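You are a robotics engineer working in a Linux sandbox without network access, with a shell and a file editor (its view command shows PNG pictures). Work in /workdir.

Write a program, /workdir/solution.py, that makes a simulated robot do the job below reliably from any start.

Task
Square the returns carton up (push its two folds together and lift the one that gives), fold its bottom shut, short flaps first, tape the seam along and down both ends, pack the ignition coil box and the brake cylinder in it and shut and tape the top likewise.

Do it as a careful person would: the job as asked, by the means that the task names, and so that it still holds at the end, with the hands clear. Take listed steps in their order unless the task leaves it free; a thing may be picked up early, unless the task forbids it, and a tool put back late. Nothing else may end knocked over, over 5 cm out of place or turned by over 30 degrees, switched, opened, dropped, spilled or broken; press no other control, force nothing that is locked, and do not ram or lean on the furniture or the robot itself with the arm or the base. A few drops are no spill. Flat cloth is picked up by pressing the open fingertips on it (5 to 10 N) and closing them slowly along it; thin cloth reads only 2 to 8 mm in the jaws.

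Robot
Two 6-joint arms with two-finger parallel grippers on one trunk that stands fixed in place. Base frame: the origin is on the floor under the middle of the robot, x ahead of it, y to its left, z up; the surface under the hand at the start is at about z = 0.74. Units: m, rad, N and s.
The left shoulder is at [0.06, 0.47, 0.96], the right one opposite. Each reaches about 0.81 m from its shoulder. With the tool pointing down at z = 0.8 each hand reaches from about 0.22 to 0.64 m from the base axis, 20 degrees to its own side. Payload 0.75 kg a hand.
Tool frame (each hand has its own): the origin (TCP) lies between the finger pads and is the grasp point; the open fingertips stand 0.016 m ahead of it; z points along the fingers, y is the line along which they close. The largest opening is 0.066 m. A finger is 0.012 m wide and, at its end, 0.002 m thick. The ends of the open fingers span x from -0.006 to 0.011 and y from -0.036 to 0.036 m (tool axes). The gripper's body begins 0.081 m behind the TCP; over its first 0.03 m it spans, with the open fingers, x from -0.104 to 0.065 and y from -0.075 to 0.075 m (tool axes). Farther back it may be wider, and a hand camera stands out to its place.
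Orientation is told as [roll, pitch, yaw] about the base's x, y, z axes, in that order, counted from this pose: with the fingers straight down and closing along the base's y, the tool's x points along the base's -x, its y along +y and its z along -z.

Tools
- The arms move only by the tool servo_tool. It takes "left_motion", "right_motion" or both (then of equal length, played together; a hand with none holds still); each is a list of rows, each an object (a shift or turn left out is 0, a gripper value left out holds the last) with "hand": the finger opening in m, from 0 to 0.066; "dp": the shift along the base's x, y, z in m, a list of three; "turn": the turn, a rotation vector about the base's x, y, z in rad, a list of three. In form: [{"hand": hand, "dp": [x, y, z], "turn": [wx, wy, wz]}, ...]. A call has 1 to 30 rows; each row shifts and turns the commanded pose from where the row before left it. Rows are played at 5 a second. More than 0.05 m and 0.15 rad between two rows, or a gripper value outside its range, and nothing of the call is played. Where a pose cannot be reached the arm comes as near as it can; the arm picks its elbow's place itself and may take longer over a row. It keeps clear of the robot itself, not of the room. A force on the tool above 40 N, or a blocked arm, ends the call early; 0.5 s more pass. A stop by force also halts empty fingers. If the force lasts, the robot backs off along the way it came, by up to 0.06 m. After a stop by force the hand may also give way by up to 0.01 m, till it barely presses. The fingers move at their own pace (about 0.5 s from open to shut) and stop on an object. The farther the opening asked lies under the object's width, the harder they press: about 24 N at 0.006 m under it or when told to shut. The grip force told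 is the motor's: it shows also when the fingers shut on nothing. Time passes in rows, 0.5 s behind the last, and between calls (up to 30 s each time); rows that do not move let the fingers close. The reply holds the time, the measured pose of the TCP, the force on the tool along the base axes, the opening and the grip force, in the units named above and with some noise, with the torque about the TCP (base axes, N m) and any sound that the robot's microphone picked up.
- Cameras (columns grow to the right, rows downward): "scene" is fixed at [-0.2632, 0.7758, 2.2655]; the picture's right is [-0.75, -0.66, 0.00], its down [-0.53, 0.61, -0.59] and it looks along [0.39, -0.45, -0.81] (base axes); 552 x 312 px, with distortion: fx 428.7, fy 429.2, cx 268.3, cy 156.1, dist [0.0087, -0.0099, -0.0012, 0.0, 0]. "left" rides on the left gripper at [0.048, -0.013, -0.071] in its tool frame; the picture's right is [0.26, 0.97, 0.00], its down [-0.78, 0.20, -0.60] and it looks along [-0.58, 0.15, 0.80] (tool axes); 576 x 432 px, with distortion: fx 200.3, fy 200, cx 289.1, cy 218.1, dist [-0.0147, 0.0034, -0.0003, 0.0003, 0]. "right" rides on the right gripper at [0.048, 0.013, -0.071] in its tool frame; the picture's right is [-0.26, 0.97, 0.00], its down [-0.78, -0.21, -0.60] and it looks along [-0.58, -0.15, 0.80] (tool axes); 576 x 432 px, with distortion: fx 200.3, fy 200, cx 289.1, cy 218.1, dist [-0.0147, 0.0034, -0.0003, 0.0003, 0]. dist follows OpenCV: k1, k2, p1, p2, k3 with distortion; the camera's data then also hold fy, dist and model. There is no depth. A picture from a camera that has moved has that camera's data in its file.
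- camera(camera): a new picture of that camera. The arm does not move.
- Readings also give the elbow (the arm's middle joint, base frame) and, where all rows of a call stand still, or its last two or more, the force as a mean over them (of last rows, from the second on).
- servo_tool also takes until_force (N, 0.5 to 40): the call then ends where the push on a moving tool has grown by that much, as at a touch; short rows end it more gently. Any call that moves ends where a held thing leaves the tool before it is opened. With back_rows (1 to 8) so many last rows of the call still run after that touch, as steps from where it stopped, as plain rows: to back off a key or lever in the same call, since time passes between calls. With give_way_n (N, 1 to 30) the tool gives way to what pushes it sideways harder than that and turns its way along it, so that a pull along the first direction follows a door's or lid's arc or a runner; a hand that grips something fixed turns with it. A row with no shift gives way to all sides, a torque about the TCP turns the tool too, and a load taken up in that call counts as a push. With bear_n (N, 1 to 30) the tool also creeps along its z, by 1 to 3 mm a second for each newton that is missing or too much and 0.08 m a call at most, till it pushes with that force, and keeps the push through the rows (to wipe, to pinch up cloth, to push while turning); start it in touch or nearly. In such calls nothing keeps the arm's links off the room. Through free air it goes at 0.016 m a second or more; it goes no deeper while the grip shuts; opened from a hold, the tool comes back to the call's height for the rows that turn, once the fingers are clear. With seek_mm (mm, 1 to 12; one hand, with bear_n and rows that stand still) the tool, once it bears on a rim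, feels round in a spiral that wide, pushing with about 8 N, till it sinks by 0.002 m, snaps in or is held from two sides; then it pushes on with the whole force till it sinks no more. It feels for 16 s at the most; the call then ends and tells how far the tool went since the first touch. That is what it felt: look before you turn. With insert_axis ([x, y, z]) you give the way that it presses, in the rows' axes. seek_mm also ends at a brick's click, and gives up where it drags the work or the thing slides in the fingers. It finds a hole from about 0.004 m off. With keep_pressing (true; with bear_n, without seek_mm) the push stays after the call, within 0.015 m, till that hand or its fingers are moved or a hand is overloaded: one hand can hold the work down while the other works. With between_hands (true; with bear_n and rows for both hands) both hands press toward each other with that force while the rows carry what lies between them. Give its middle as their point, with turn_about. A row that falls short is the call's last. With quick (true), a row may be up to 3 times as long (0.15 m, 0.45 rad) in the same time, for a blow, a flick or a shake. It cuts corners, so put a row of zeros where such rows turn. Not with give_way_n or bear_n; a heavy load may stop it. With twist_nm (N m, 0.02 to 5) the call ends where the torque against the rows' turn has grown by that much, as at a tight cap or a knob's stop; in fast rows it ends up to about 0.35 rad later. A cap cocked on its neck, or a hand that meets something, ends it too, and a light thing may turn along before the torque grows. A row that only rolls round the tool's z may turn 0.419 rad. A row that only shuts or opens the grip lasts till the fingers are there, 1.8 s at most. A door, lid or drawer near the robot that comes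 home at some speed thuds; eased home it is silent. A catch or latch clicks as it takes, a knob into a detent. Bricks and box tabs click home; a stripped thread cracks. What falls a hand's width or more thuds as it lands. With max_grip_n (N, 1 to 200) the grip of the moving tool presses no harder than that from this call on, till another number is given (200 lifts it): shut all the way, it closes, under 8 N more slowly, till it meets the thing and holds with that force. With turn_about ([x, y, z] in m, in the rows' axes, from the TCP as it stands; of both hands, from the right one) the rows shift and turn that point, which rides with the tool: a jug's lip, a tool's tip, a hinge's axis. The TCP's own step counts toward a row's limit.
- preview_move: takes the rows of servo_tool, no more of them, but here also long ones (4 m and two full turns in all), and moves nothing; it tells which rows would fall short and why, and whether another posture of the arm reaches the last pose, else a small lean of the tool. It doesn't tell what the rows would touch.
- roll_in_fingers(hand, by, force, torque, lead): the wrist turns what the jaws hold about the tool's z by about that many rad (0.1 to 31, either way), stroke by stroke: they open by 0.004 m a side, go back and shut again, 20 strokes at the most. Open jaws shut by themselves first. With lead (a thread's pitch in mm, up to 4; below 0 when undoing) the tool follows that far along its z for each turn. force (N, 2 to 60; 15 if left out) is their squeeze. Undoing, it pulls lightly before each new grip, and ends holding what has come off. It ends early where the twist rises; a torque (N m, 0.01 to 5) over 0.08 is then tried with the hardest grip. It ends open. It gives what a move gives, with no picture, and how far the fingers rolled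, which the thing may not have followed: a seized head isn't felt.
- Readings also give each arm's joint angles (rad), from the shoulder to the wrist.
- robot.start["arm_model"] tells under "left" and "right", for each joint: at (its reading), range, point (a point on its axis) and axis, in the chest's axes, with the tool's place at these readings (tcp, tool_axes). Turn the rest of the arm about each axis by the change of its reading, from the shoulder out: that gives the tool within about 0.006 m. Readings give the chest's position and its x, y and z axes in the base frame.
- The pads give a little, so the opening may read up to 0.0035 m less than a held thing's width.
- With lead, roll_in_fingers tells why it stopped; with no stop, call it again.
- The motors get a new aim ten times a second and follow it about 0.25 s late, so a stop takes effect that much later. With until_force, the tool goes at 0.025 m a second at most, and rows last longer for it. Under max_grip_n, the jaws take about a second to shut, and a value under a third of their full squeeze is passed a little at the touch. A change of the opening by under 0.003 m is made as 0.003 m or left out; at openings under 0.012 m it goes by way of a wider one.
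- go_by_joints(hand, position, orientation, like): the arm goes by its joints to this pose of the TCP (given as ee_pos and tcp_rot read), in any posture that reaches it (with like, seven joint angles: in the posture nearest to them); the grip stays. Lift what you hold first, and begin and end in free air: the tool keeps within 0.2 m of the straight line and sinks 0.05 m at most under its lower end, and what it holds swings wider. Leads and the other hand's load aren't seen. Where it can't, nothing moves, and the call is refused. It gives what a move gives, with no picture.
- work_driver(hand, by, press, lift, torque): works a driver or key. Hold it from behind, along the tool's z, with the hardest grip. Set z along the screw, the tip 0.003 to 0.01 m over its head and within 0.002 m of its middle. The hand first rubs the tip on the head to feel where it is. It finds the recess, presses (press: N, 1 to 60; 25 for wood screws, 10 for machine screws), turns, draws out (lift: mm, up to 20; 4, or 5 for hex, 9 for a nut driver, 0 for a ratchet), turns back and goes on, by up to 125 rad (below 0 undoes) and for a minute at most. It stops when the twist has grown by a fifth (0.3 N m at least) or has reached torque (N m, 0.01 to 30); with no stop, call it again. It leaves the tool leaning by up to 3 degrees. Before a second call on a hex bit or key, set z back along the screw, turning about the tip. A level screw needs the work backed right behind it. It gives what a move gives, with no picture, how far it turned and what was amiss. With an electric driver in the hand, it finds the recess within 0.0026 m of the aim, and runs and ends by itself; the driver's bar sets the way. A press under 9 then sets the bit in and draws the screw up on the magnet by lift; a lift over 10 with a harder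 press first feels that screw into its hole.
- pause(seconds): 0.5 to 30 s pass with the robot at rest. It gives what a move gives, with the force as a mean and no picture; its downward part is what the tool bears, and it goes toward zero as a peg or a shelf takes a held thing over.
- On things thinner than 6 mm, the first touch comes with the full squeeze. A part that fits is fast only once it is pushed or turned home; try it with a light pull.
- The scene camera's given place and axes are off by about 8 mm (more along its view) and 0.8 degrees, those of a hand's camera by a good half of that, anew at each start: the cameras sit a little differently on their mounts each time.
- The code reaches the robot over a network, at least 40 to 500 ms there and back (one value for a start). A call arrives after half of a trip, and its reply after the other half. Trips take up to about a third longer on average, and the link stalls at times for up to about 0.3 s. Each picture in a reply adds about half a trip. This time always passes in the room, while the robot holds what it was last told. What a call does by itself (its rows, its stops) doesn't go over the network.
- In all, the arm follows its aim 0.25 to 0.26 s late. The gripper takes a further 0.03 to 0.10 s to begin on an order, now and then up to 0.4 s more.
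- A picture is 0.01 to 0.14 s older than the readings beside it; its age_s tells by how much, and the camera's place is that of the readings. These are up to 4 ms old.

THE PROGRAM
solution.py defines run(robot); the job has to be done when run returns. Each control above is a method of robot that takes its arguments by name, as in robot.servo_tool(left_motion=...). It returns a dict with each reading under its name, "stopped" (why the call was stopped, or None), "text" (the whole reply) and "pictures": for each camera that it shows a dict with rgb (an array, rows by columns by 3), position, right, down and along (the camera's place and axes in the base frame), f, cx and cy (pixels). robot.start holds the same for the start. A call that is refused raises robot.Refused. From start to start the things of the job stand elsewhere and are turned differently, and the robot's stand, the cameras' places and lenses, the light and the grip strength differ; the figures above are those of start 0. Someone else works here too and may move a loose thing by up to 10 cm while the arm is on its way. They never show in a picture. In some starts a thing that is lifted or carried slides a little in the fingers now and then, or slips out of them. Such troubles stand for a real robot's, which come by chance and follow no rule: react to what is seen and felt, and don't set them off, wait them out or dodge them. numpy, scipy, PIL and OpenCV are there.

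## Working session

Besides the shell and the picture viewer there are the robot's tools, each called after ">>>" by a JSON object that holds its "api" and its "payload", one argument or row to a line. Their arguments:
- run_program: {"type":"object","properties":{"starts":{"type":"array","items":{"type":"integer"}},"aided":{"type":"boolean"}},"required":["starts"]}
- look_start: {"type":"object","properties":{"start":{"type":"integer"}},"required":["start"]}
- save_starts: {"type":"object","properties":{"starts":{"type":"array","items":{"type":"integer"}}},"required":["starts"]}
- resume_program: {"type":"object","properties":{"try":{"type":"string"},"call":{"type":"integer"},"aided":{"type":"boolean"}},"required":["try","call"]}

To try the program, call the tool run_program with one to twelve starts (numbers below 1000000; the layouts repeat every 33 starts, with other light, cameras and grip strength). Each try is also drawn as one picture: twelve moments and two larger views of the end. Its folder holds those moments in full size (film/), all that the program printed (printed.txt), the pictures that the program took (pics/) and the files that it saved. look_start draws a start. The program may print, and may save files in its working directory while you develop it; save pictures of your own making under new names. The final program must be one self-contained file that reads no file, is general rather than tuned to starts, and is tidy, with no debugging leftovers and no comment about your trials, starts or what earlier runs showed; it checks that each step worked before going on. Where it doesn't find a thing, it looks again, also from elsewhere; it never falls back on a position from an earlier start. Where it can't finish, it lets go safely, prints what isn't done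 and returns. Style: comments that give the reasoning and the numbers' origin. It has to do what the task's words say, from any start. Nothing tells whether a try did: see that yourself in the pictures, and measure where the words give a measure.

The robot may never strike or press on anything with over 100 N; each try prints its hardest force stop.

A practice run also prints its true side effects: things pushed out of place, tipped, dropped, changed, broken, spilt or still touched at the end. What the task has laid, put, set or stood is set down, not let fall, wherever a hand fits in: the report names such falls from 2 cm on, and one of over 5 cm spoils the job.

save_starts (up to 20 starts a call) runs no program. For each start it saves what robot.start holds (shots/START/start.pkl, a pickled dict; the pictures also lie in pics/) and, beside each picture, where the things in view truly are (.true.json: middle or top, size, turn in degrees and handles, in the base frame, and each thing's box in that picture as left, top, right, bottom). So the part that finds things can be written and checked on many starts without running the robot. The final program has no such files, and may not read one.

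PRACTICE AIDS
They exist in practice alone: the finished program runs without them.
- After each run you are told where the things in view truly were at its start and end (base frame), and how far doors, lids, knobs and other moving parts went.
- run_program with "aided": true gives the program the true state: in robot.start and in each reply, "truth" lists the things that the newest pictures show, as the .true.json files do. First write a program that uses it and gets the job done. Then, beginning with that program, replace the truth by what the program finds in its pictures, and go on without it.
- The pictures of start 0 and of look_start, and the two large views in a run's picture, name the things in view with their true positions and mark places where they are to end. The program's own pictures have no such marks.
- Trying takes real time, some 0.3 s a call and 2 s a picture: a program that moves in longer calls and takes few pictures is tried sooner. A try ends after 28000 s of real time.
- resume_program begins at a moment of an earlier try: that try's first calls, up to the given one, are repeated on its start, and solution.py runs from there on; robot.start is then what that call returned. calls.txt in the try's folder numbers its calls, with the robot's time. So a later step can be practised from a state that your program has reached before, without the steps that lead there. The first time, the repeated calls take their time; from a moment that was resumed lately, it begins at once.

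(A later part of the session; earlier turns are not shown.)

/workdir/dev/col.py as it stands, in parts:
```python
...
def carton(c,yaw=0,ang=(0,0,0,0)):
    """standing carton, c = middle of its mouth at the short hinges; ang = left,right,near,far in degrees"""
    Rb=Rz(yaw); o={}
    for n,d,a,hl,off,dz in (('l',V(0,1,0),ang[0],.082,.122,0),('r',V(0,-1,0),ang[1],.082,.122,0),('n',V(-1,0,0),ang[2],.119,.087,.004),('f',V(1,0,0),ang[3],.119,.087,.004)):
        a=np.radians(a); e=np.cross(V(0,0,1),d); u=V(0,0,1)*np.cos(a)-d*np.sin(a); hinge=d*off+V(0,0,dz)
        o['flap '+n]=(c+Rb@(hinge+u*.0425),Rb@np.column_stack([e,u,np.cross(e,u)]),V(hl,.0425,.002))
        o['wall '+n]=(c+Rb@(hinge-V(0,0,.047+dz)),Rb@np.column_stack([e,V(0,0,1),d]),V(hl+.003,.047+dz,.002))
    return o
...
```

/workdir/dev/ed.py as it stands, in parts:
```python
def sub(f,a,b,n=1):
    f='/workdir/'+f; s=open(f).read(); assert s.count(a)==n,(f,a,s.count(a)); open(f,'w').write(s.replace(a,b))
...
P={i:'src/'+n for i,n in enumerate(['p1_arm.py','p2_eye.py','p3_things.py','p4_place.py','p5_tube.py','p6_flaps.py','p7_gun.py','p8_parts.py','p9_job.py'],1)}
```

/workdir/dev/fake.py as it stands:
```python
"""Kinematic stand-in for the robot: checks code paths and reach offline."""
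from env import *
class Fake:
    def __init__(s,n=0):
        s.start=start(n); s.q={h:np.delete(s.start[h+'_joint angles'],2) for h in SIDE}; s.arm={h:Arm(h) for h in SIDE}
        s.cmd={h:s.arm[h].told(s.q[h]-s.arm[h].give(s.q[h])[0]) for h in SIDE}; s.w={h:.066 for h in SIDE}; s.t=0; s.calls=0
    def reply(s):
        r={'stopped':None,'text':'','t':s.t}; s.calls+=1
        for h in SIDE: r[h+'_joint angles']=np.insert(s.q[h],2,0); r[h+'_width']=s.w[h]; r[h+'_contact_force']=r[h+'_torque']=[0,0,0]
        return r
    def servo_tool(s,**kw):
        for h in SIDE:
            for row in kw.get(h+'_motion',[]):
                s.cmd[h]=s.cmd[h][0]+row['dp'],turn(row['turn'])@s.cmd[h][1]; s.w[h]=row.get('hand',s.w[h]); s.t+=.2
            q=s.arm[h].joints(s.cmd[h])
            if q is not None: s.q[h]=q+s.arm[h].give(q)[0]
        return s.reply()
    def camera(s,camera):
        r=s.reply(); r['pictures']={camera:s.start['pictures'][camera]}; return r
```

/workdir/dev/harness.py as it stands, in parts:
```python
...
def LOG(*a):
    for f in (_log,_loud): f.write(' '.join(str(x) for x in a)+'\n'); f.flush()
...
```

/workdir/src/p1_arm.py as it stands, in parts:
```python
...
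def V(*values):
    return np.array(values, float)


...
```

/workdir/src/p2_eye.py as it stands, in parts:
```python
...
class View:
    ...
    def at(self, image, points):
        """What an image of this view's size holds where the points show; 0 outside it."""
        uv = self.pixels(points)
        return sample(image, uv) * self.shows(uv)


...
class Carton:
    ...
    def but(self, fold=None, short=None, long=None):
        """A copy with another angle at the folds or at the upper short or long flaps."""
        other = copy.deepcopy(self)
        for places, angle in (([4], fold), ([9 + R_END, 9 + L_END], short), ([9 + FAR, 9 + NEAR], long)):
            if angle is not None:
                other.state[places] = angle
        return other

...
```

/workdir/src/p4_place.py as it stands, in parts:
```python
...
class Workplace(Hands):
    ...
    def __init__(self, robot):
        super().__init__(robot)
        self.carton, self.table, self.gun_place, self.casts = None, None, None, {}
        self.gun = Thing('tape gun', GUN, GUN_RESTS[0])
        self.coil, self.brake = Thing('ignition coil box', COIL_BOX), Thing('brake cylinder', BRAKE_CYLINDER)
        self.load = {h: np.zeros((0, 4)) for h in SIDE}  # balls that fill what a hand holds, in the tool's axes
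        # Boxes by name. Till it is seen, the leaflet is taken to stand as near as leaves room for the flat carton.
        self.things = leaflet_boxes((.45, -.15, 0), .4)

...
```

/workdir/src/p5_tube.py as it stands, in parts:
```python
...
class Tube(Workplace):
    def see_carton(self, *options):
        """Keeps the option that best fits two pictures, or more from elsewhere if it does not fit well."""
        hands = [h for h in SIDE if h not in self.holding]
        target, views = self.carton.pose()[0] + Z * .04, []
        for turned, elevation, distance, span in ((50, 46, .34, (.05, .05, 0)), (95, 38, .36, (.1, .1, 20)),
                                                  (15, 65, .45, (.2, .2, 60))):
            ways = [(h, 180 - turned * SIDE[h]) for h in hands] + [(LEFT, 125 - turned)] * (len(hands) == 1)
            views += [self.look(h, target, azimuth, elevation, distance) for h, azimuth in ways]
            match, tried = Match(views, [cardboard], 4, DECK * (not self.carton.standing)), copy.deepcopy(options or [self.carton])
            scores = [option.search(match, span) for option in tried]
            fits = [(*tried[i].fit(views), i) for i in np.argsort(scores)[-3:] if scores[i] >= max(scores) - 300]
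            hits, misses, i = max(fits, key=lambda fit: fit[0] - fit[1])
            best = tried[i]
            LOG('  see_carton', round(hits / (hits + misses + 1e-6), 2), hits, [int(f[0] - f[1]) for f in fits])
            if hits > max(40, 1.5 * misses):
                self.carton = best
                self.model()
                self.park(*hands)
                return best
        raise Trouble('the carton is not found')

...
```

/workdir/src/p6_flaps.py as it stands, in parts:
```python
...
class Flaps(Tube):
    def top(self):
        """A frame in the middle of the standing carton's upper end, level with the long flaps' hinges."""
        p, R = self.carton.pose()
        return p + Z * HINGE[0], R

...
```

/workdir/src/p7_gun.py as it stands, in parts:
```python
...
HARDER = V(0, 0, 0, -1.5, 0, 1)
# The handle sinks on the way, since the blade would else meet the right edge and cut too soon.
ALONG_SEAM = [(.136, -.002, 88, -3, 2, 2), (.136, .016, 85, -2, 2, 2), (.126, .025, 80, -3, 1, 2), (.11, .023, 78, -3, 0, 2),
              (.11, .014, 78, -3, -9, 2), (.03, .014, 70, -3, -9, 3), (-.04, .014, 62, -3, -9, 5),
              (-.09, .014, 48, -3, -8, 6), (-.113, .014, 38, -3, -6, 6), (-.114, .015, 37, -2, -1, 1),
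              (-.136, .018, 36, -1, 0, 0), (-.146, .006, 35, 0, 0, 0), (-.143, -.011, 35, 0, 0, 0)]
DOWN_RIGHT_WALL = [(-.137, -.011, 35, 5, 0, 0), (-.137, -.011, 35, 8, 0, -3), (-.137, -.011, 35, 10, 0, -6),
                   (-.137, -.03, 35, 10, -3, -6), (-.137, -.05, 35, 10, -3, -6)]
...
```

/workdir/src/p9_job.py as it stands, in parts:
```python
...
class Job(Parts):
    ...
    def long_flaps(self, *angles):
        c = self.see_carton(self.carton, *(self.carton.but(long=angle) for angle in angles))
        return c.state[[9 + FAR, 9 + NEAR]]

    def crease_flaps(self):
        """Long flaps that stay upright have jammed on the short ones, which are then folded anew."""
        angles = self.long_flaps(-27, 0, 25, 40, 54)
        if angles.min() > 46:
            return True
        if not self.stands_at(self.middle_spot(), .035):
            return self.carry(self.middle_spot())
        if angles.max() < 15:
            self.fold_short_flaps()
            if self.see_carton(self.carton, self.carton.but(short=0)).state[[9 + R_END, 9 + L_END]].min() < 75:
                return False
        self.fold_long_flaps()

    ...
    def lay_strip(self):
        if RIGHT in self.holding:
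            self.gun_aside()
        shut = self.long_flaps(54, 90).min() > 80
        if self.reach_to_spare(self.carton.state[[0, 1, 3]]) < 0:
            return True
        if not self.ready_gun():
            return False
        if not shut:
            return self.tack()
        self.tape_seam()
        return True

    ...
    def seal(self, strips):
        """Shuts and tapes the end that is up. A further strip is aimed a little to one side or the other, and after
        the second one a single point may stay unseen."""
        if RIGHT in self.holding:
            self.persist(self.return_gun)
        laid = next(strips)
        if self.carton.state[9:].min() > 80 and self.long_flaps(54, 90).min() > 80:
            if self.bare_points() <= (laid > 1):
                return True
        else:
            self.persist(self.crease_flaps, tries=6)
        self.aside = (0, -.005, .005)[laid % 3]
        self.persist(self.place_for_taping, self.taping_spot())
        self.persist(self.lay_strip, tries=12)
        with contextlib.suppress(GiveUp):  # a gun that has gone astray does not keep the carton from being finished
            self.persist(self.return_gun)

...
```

```bash
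cd /workdir/dev; cat ed.py; python3 - <<'E'
from ed import *
sub(P[7],"""ALONG_SEAM = [(.136, -.002, 88, -3, 2, 2), (.136, .016, 85, -2, 2, 2), (.126, .025, 80, -3, 1, 2), (.11, .023, 78, -3, 0, 2),""",
"""ALONG_SEAM = [(.136, -.002, 88, -3, 2, 2), (.138, .02, 85, -2, 2, 2), (.128, .031, 80, -3, 1, 2), (.11, .027, 78, -3, 0, 2),""")
sub(P[7],"(-.146, .006, 35, 0, 0, 0), (-.143, -.011, 35, 0, 0, 0)]","(-.146, .009, 35, 0, 0, 0), (-.143, -.004, 35, 0, 0, 0)]")
sub(P[7],"[(-.137, -.011, 35, 5, 0, 0), (-.137, -.011, 35, 8, 0, -3), (-.137, -.011, 35, 10, 0, -6),","[(-.137, -.004, 35, 5, 0, 0), (-.137, -.004, 35, 8, 0, -3), (-.137, -.004, 35, 10, 0, -6),")
sub(P[7],"# The handle sinks on the way, since the blade would else meet the right edge and cut too soon.","# The roller takes the left corner high, as the far flap's end may stand up by 19 mm there. The handle sinks on the\n# way, since the blade would else meet the right edge and cut too soon.")
sub(P[5],"                self.carton = best\n","                self.carton, self.views = best, views\n")
sub(P[4],"self.carton, self.table, self.gun_place, self.casts = None, None, None, {}","self.carton, self.table, self.gun_place, self.casts = None, None, None, {}\n        self.views = []  # in which the carton was last seen")
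sub(P[9],"    def crease_flaps(self):",'''    def flaps_shut(self):
        """From above, the outline hardly tells creased flaps from shut ones. But the gap between creased flaps is
        darker than they are by over 1.3 in log brightness, and a shut seam by under 0.1."""
        self.long_flaps(54, 90)
        p, R = self.top()
        across = V((-.05, 0, .025), (0, 0, .05), (.05, 0, .025))[:, None] + np.linspace(-.04 * Y, .04 * Y, 9)
        lights = [view.at(view.light, p + across @ R.T) for view in self.views]
        shut = max(np.median(light[::2].min(0) - light[1]) for light in lights) < .6
        LOG('  gap', [round(float(np.median(light[::2].min(0) - light[1])), 2) for light in lights])
        self.carton = self.carton.but(long=90 if shut else 54)
        return shut

    def crease_flaps(self):''')
sub(P[9],"shut = self.long_flaps(54, 90).min() > 80","shut = self.flaps_shut()")
sub(P[9],"> 80 and self.long_flaps(54, 90).min() > 80:","> 80 and self.flaps_shut():")
E
cat dry.py | head -40; cat ../src/p8_parts.py
```

```text
def sub(f,a,b,n=1):
    f='/workdir/'+f; s=open(f).read(); assert s.count(a)==n,(f,a,s.count(a)); open(f,'w').write(s.replace(a,b))
def span(f,a,b,new):
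    f='/workdir/'+f; s=open(f).read(); assert s.count(a)==1,(f,a,s.count(a)); i=s.index(a); j=s.index(b,i) if b else len(s); open(f,'w').write(s[:i]+new+s[j:])
P={i:'src/'+n for i,n in enumerate(['p1_arm.py','p2_eye.py','p3_things.py','p4_place.py','p5_tube.py','p6_flaps.py','p7_gun.py','p8_parts.py','p9_job.py'],1)}
"""dry.py: runs solution.py against the kinematic stand-in"""
import os,sys,tempfile,pickle,numpy as np
os.chdir(tempfile.mkdtemp()); G={}; exec(compile(open('/workdir/solution.py').read(),'solution.py','exec'),G)
src=open('/workdir/dev/fake.py').read().replace('from env import *','').replace('LOG=print','')
G['start']=lambda n: pickle.load(open('/workdir/shots/%d/start.pkl'%n,'rb')); exec(src,G)
f=G['Fake'](0)
if G['STATE']:
    import zlib,base64; d=pickle.loads(zlib.decompress(base64.b64decode(G['STATE']))); f.q=dict(d['q']); f.cmd=dict(d['sent']); f.start=dict(f.reply(),pictures=f.start['pictures'])
G['Carton'].search=lambda *a,**k:1000; G['Carton'].fit=lambda *a,**k:(200,0)
def _loc(s,v,near,span,*a,**k):
    if s.spot is None: s.spot=np.array({'tape gun':(.478,-.64,0),'ignition coil box':(.461,.373,14),'brake cylinder':(.409,.245,80)}[s.name],float)
    return 1
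G['Thing'].locate=_loc
G['track']=lambda views,scene,guess,spread,reaches:(guess,[np.ones(50,bool)]*len(views))
G['Hands'].touch=lambda *a,**k:None
G['TableMap'].leaflet=lambda s:np.array([.62,-.15,0])
def _see(s,*o):
    hands=[h for h in G['SIDE'] if h not in s.holding]; t=s.carton.pose()[0]+G['Z']*.04
    for h,az in [(h,180-50*G['SIDE'][h]) for h in hands]+[('left',75)]*(len(hands)==1): s.look(h,t,az,46,.34)
    s.park(*hands); return s.carton
G['Tube'].see_carton=_see; G['Workplace'].still_there=lambda *a:None
G['Match'].best=lambda s,solids,x,*a:(x,1); G['Match'].covered=lambda *a:np.ones(500)
_tg=G['Gun'].bare_points; G['Gun'].bare_points=lambda s:_tg(s)*0
G['Parts'].see_packed=lambda s,p:[s.look(h,np.r_[s.carton.pose()[0][:2],.74],90*G['SIDE'][h],80,.36) for h in ('right','left')] and s.in_carton(p.spot)
def _tm(s,v,*a):
    s.points=np.array([.1,-1.05,.74])+.005*np.stack([*np.indices((180,330)),np.zeros((180,330))],-1); s.top=(s.points[...,1]<.43)&(s.points[...,0]>.17); s.cells=s.top*1
G['TableMap'].__init__=_tm
_r=G['Gun'].roll; G['Gun'].roll=lambda s,rows,until=None:_r(s,rows,until) or until=='rip'
_w=G['Hands'].width
G['Hands'].width=lambda s,h:_w(s,h) or {'take_gun':.022,'take_part':.05 if 'part' in sys._getframe(1).f_locals and sys._getframe(1).f_locals['part'] is s.coil else .033}.get(sys._getframe(1).f_code.co_name,0)
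_l=G['Hands'].lag
G['Hands'].lag=lambda s,h:_l(s,h)*(sys._getframe(1).f_code.co_name!='carry')
G['run'](f); L=open('log.txt').read().split('\n'); print('\n'.join(L[-int(sys.argv[1]) if len(sys.argv)>1 else -8:]),f.calls,'calls')


# ---------------------------------------------------------------------------------------------- the two parts

# The height of the middle, how far beyond it the fingertips go, how far the hand may lean across the part, the
# opening, the part's width and the grip. 12 N bears the coil box and spares its thin card.
HOLDS = {'ignition coil box': (.028, 0, (0,), OPEN, .05, 12), 'brake cylinder': (.019, .002, (0, -10, 10, -20, 20), .05, .033, 20)}
FAR_EDGE = {'ignition coil box': (-.005, .025, .055), 'brake cylinder': (-.015, .008, .034)}  # beside the brake's nipple
WEIGHT = 4  # N, of either part
FLOOR = .006  # the carton's bottom is one or two boards thick


def above(way, height):
    """The pose on a way down (top, end) that is this high above its end."""
    return between(way[1], way[0], height / (way[0][0] - way[1][0])[2])


class Parts(Gun):

    def grasps(self, part):
        """Poses of the hand in the part's frame, each with a cost for being far from upright. A leaning hand stays a
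        little higher, or its lower finger would catch the brake's foot."""
        height, depth, leans, *_ = HOLDS[part.name]
        return [(1e-4 * abs(tilt) + 3e-5 * lean ** 2,
                 tip_at((Z * height, about(Z, half) @ about(X, lean)), Z * (7e-5 * abs(lean) - depth), about(Y, tilt) @ DOWN))
                for half in (0, 180) for tilt in (0, -15, 15, -30, 30, -45, 45, -58, 58) for lean in leans]

    def room_for(self, part, grasp, poses, room):
        """How much room the hand and the part have at these poses of the hand; below 0 if one is out of reach."""
        qs, body = [self.arm[LEFT].joints(pose) for pose in poses], outline_points(part.bounds)
        if any(q is None for q in qs):
            return -1
        points = np.vstack([p + body @ R.T for p, R in (chain(pose, inverse(grasp)) for pose in poses)])
        return min(*(self.gap(LEFT, q, HOLDS[part.name][3], room) for q in qs), box_distance(points, room).min())

    def strain(self, *poses):
        return max(self.arm[LEFT].strain(self.arm[LEFT].joints(pose), WEIGHT) for pose in poses)

    def way_down(self, part, spot, grasp, room):
        """The best straight way to this spot: how much room there is on it, a cost for stretch and strain, and its
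        two ends; or None. Into the carton it begins above the flaps, which reach 0.19 m high."""
        arm, inside, ways = self.arm[LEFT], self.in_carton(spot), []
        end = shifted(chain(on_table(*spot), grasp), Z * FLOOR * inside)
        if (q := arm.joints(end)) is None or self.gap(LEFT, q, HOLDS[part.name][3], stack([TABLE_TOP])) < 0:
            return None
        for rise in [V(0, y, .215) for y in (0, .03, .06)] if inside else [.04 * Z - .05 * end[1][:, 2]]:
            poses = [shifted(end, shift) for shift in np.linspace(rise, 0 * Z, 7 if inside else 3)]
            if (gap := self.room_for(part, grasp, poses, room)) > .002:
                cost = .4 * max(.02 - arm.spare(poses[0]), 0) + .15 * max(self.strain(*poses) - 1.33, 0)
                ways.append((min(gap, .018), cost, poses[0], end))
        return max(ways, key=lambda way: way[0] - way[1], default=None)

    def way_up(self, part, grasp, way, room):
        """The way down, drawn toward the shoulder till the arm has the strength to lift the part; or None."""
        inward = unit((self.arm[LEFT].shoulder - way[1][0]) * V(1, 1, 0))
        for length in np.arange(0, .15, .02):
            drawn = [shifted(pose, length * inward) for pose in way]
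            if length and self.room_for(part, grasp, drawn, room) < .002:
                return None
            if self.strain(*drawn) < (1.36 if length else 1.4):
                return drawn

    def plan(self, part, goals, later=()):
        """The ways down to the part, up with it and down to the best of the goals (cost, spot), all with one and the
        same grasp; or None. The last way also keeps clear of the boxes in later, so that the part can be fetched once
        they are there."""
        now, then, picks = stack(self.beside(part)), stack([*self.beside(part), *later]), []
        for cost, grasp in self.grasps(part):
            if (pick := self.way_down(part, part.spot, grasp, now)) and (lift := self.way_up(part, grasp, pick[2:], now)):
                picks.append((pick[0], cost + pick[1], grasp, pick[2:], lift))
        best, found = -1, None
        for (price, spot), (gap, cost, grasp, pick, lift) in itertools.product(sorted(goals, key=lambda goal: goal[0]), picks):
            if gap - cost - price > best and (place := self.way_down(part, spot, grasp, then)) and self.strain(*place[2:]) < 1.4:
                score = min(gap, place[0]) - cost - place[1] - price
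                if score > best:
                    best, found = score, (grasp, pick, lift, place[2:], spot)
        LOG('  plan', part.name, part.spot, found and '%s %.4f %s %s' % (found[4], best, np.round(found[0][1][:, 2], 2), V(*[self.strain(*w) for w in found[1:4]]).round(2)))
        return found

    def free_spots(self, part, keep_out):
        """Goals on the table, clear of the boxes in keep_out. Up to 0.53 m out an upright hand can take the part."""
        others = stack([box for name, box in self.things.items() if name != part.name] + [PLATFORM])
        goals = []
        for spot in itertools.product(np.arange(.26, .73, .02), np.arange(.08, .56, .02), range(0, 180, 30)):
            reach = norm(self.arm[LEFT].shoulder[:2] - spot[:2])
            if .28 < reach < .68:
                middle, axes, half = part.box(spot)
                points = outline_points((middle, axes, half))
                if (self.table.top[self.table.index(outline_points((middle, axes, half + .01)))].all()
                        and box_distance(points, keep_out).min() > 0 and box_distance(points, others).min() > .035):
                    goals.append((.1 * max(reach - .53, 0) + .02 * (.56 - spot[1]), V(*spot)))
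        return goals

    def take_part(self, part, way):
        """Goes down the last 4 cm in short legs, so that a finger that meets the part does not press hard on it."""
        *_, opening, width, force = HOLDS[part.name]
        self.park(RIGHT)
        self.travel(LEFT, way[0], opening)
        for height in np.linspace(.04, 0, 6):
            self.to({LEFT: above(way, height)}, .008, free=True)
            if height == .04:
                self.still_there(LEFT, part)
            elif self.lag(LEFT)[2] > .002 + .006 * self.strain(way[1]):  # the shoulder's friction grows with its load
                raise Trouble(f'a finger has met the {part.name}')
        for higher in (.003, 0):
            self.grip({LEFT: 0}, 8, max_grip_n=force)
            self.hold([LEFT], 1, max_grip_n=force)
            if not higher or self.width(LEFT) < width + .001:
                break
            self.grip({LEFT: opening}, max_grip_n=200)  # a finger has caught the brake's foot
            self.to({LEFT: backed(way[1], higher)}, free=True)
        if abs(self.width(LEFT) - width) > .008:
            self.grip({LEFT: opening}, max_grip_n=200)
            self.to({LEFT: way[0]}, .015, free=True)
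            raise Trouble(f'the {part.name} is not between the fingers')

    def move_part(self, part, grasp, pick, lift, place, spot):
        self.take_part(part, pick)
        (p, R), (middle, _, half) = inverse(grasp), part.bounds
        self.load[LEFT] = V(*[(*p + R @ (middle + X * x * half[0]), norm(half[1:])) for x in (-.6, 0, .6)])
        self.holding.add(LEFT)
        self.way_back = lift
        del self.things[part.name]
        self.by({LEFT: lift[1][0] - pick[1][0]}, .008)
        self.burden[LEFT] = WEIGHT * Z, p + R @ middle
        self.to({LEFT: lift[0]}, .012, free=True)
        self.set_down(place)
        part.spot = spot

    def set_down(self, way):
        self.travel(LEFT, way[0])
        self.to({LEFT: above(way, .02)}, .012, free=True)
        self.to({LEFT: shifted(way[1], Z * .014)}, .004, free=True)
        self.release(.03)
        closing = way[1][1][:, 1]  # the fingers first rise in their own plane, or one would drag the part along
        self.through({LEFT: [shifted(self.aim[LEFT], .035 * (Z - closing * closing[2])), way[0]]}, .015, free=True)

    def release(self, reach):
        """Lowers the part till it bears, which may be early if it has slid in the fingers. Where no touch is felt
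        within reach, it has been sliding back up in them."""
        self.settle([LEFT])
        with contextlib.suppress(Trouble):
            self.touch([LEFT], reach=reach)
        self.let_go(LEFT)
        self.grip({LEFT: min(OPEN, self.width(LEFT) + .012)}, 4, max_grip_n=200)

    def retreat(self):
        """A part that is still in the hand goes back to where it was taken, or else straight down."""
        super().retreat()
        with contextlib.suppress(Trouble):
            if LEFT in self.holding:
                self.set_down(self.way_back)
        with contextlib.suppress(Trouble):
            if LEFT in self.holding:
                self.release(self.aim[LEFT][0][2] - TABLE - .02)
                self.by({LEFT: Z * .06}, .015, free=True)

    def rake_nearer(self, part):
        """Far out the hand can take the part only by pointing along it, so one that lies crosswise is raked nearer.
        The slanted fingers hook over its far upper edge and press on it, so that it slides and does not tip."""
        p, R = part.pose()
        outward = unit((p - self.arm[LEFT].shoulder) * V(1, 1, 0))
        along, across = (R[:, i] * np.sign(R[:, i] @ outward) for i in (0, 1))
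        edge = p + np.array([along, across, Z]).T @ FAR_EDGE[part.name]
        room, body = stack(self.beside(part)), outline_points(part.box())
        pulls = [*itertools.product((.12, .08, .05), (0, 10, -10, 20, -20, 30, -30)), *itertools.product([.05], (45, -45))]
        for (length, askew), slope in itertools.product(pulls, range(50, 25, -5)):
            ahead = about(Z, askew) @ across
            axes = frame(ahead - Z * math.tan(rad(slope)), Z)
            hook, shifts = (edge + axes @ V(.008, 0, .003), axes), np.linspace(0 * Z, -length * ahead, 7)
            if (ahead @ outward > .4 and all(self.arm[LEFT].spare(shifted(hook, shift)) > .006 for shift in shifts)
                    and all(self.gap(LEFT, self.arm[LEFT].joints(shifted(hook, shift)), 0, room) > 0
                            and box_distance(body + shift, room).min() > 0 for shift in shifts)):
                break
        else:
            raise Trouble(f'the {part.name} is out of reach')
        self.park(RIGHT)
        self.travel(LEFT, shifted(hook, Z * .04 - .04 * ahead), 0)
        self.still_there(LEFT, part)
        self.to({LEFT: shifted(hook, Z * .015)}, .008, free=True)
        self.to({LEFT: hook}, .003, push={LEFT: -6 * Z - 2 * ahead})
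        self.by({LEFT: -length * ahead}, .006)
        self.by({LEFT: .01 * ahead + .05 * Z}, .01, free=True)
        part.spot = part.spot - V(*length * ahead[:2], 0)

    def move_aside(self, part, keep_out, later=()):
        plan = self.plan(part, self.free_spots(part, keep_out), later)
        if plan:
            self.move_part(part, *plan)
        else:
            self.rake_nearer(part)

    def see_packed(self, part):
        """Whether it lies in the carton; if so, it has its spot there."""
        seen, p = copy.copy(part), self.carton.pose()[0]
        seen.rest, views = (FLOOR, 0, 0), [self.look(h, V(*p[:2], TABLE), 90 * SIDE[h], 80, .36) for h in (RIGHT, LEFT)]
        others = [box for name, box in self.things.items() if name != part.name]
        quality = seen.locate(views, V(*p[:2], 0), (.07, .1, 90), self.table, others)
        LOG('  see_packed', part.name, seen.spot, round(quality, 2))
        if quality > .3:
            part.spot, self.things[part.name] = seen.spot, seen.box()
        return quality > .3
```

```bash
cd /workdir/dev; sed -i "s/^G\['Tube'\].see_carton=_see;/G['Job'].flaps_shut=lambda s:s.long_flaps(54,90).min()>80\nG['Tube'].see_carton=_see;/" dry.py; ./go.sh 0 99; python3 dry.py 400 | grep -E 'TROUBLE|Error|calls|Stopped'; cat go.sh mk.py
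```

```text
 748 calls
#!/bin/bash
# go.sh first stop [run:start mark|call] : builds the whole job from stage 'first' (resumed from that run's mark) to stage 'stop'
cd /workdir/dev; (cat m5.py; echo "FIRST=$1; STOP=$2; KEEP=${KEEP:-1}") > m6.py
python3 mk.py m6.py "${@:3}"
"""mk.py main.py [run:start mark]...  -> solution.py ; several marks are told apart by the robot's time"""
import sys,glob,base64,zlib,py_compile,re
s=''.join(open(f).read() for f in sorted(glob.glob('/workdir/src/p[0-9]*.py')))+open('/workdir/dev/harness.py').read()+open('/workdir/dev/'+sys.argv[1]).read()
st={}
for a,b in zip(sys.argv[2::2],sys.argv[3::2]):
    r=a.split(':'); f=sorted(glob.glob('/workdir/runs/%03d_start%s/mark_%s.pkl'%(int(r[0]),r[1] if len(r)>1 else '*',('*_%s' if b.isdigit() else '%s_*')%b)))[0]
    n=f.split('_')[-1][:-4]; t=int(re.search(r'^- \w+ #%s t(\d+)'%n,open(f.rsplit('/',1)[0]+'/log.txt').read(),re.M)[1])
    st[t]=base64.b64encode(zlib.compress(open(f,'rb').read())).decode(); print('resume',f.split('/')[3],n,'t',t)
open('/workdir/solution.py','w').write(s+'\nSTATE=%r\n'%st); py_compile.compile('/workdir/solution.py',doraise=True)
```

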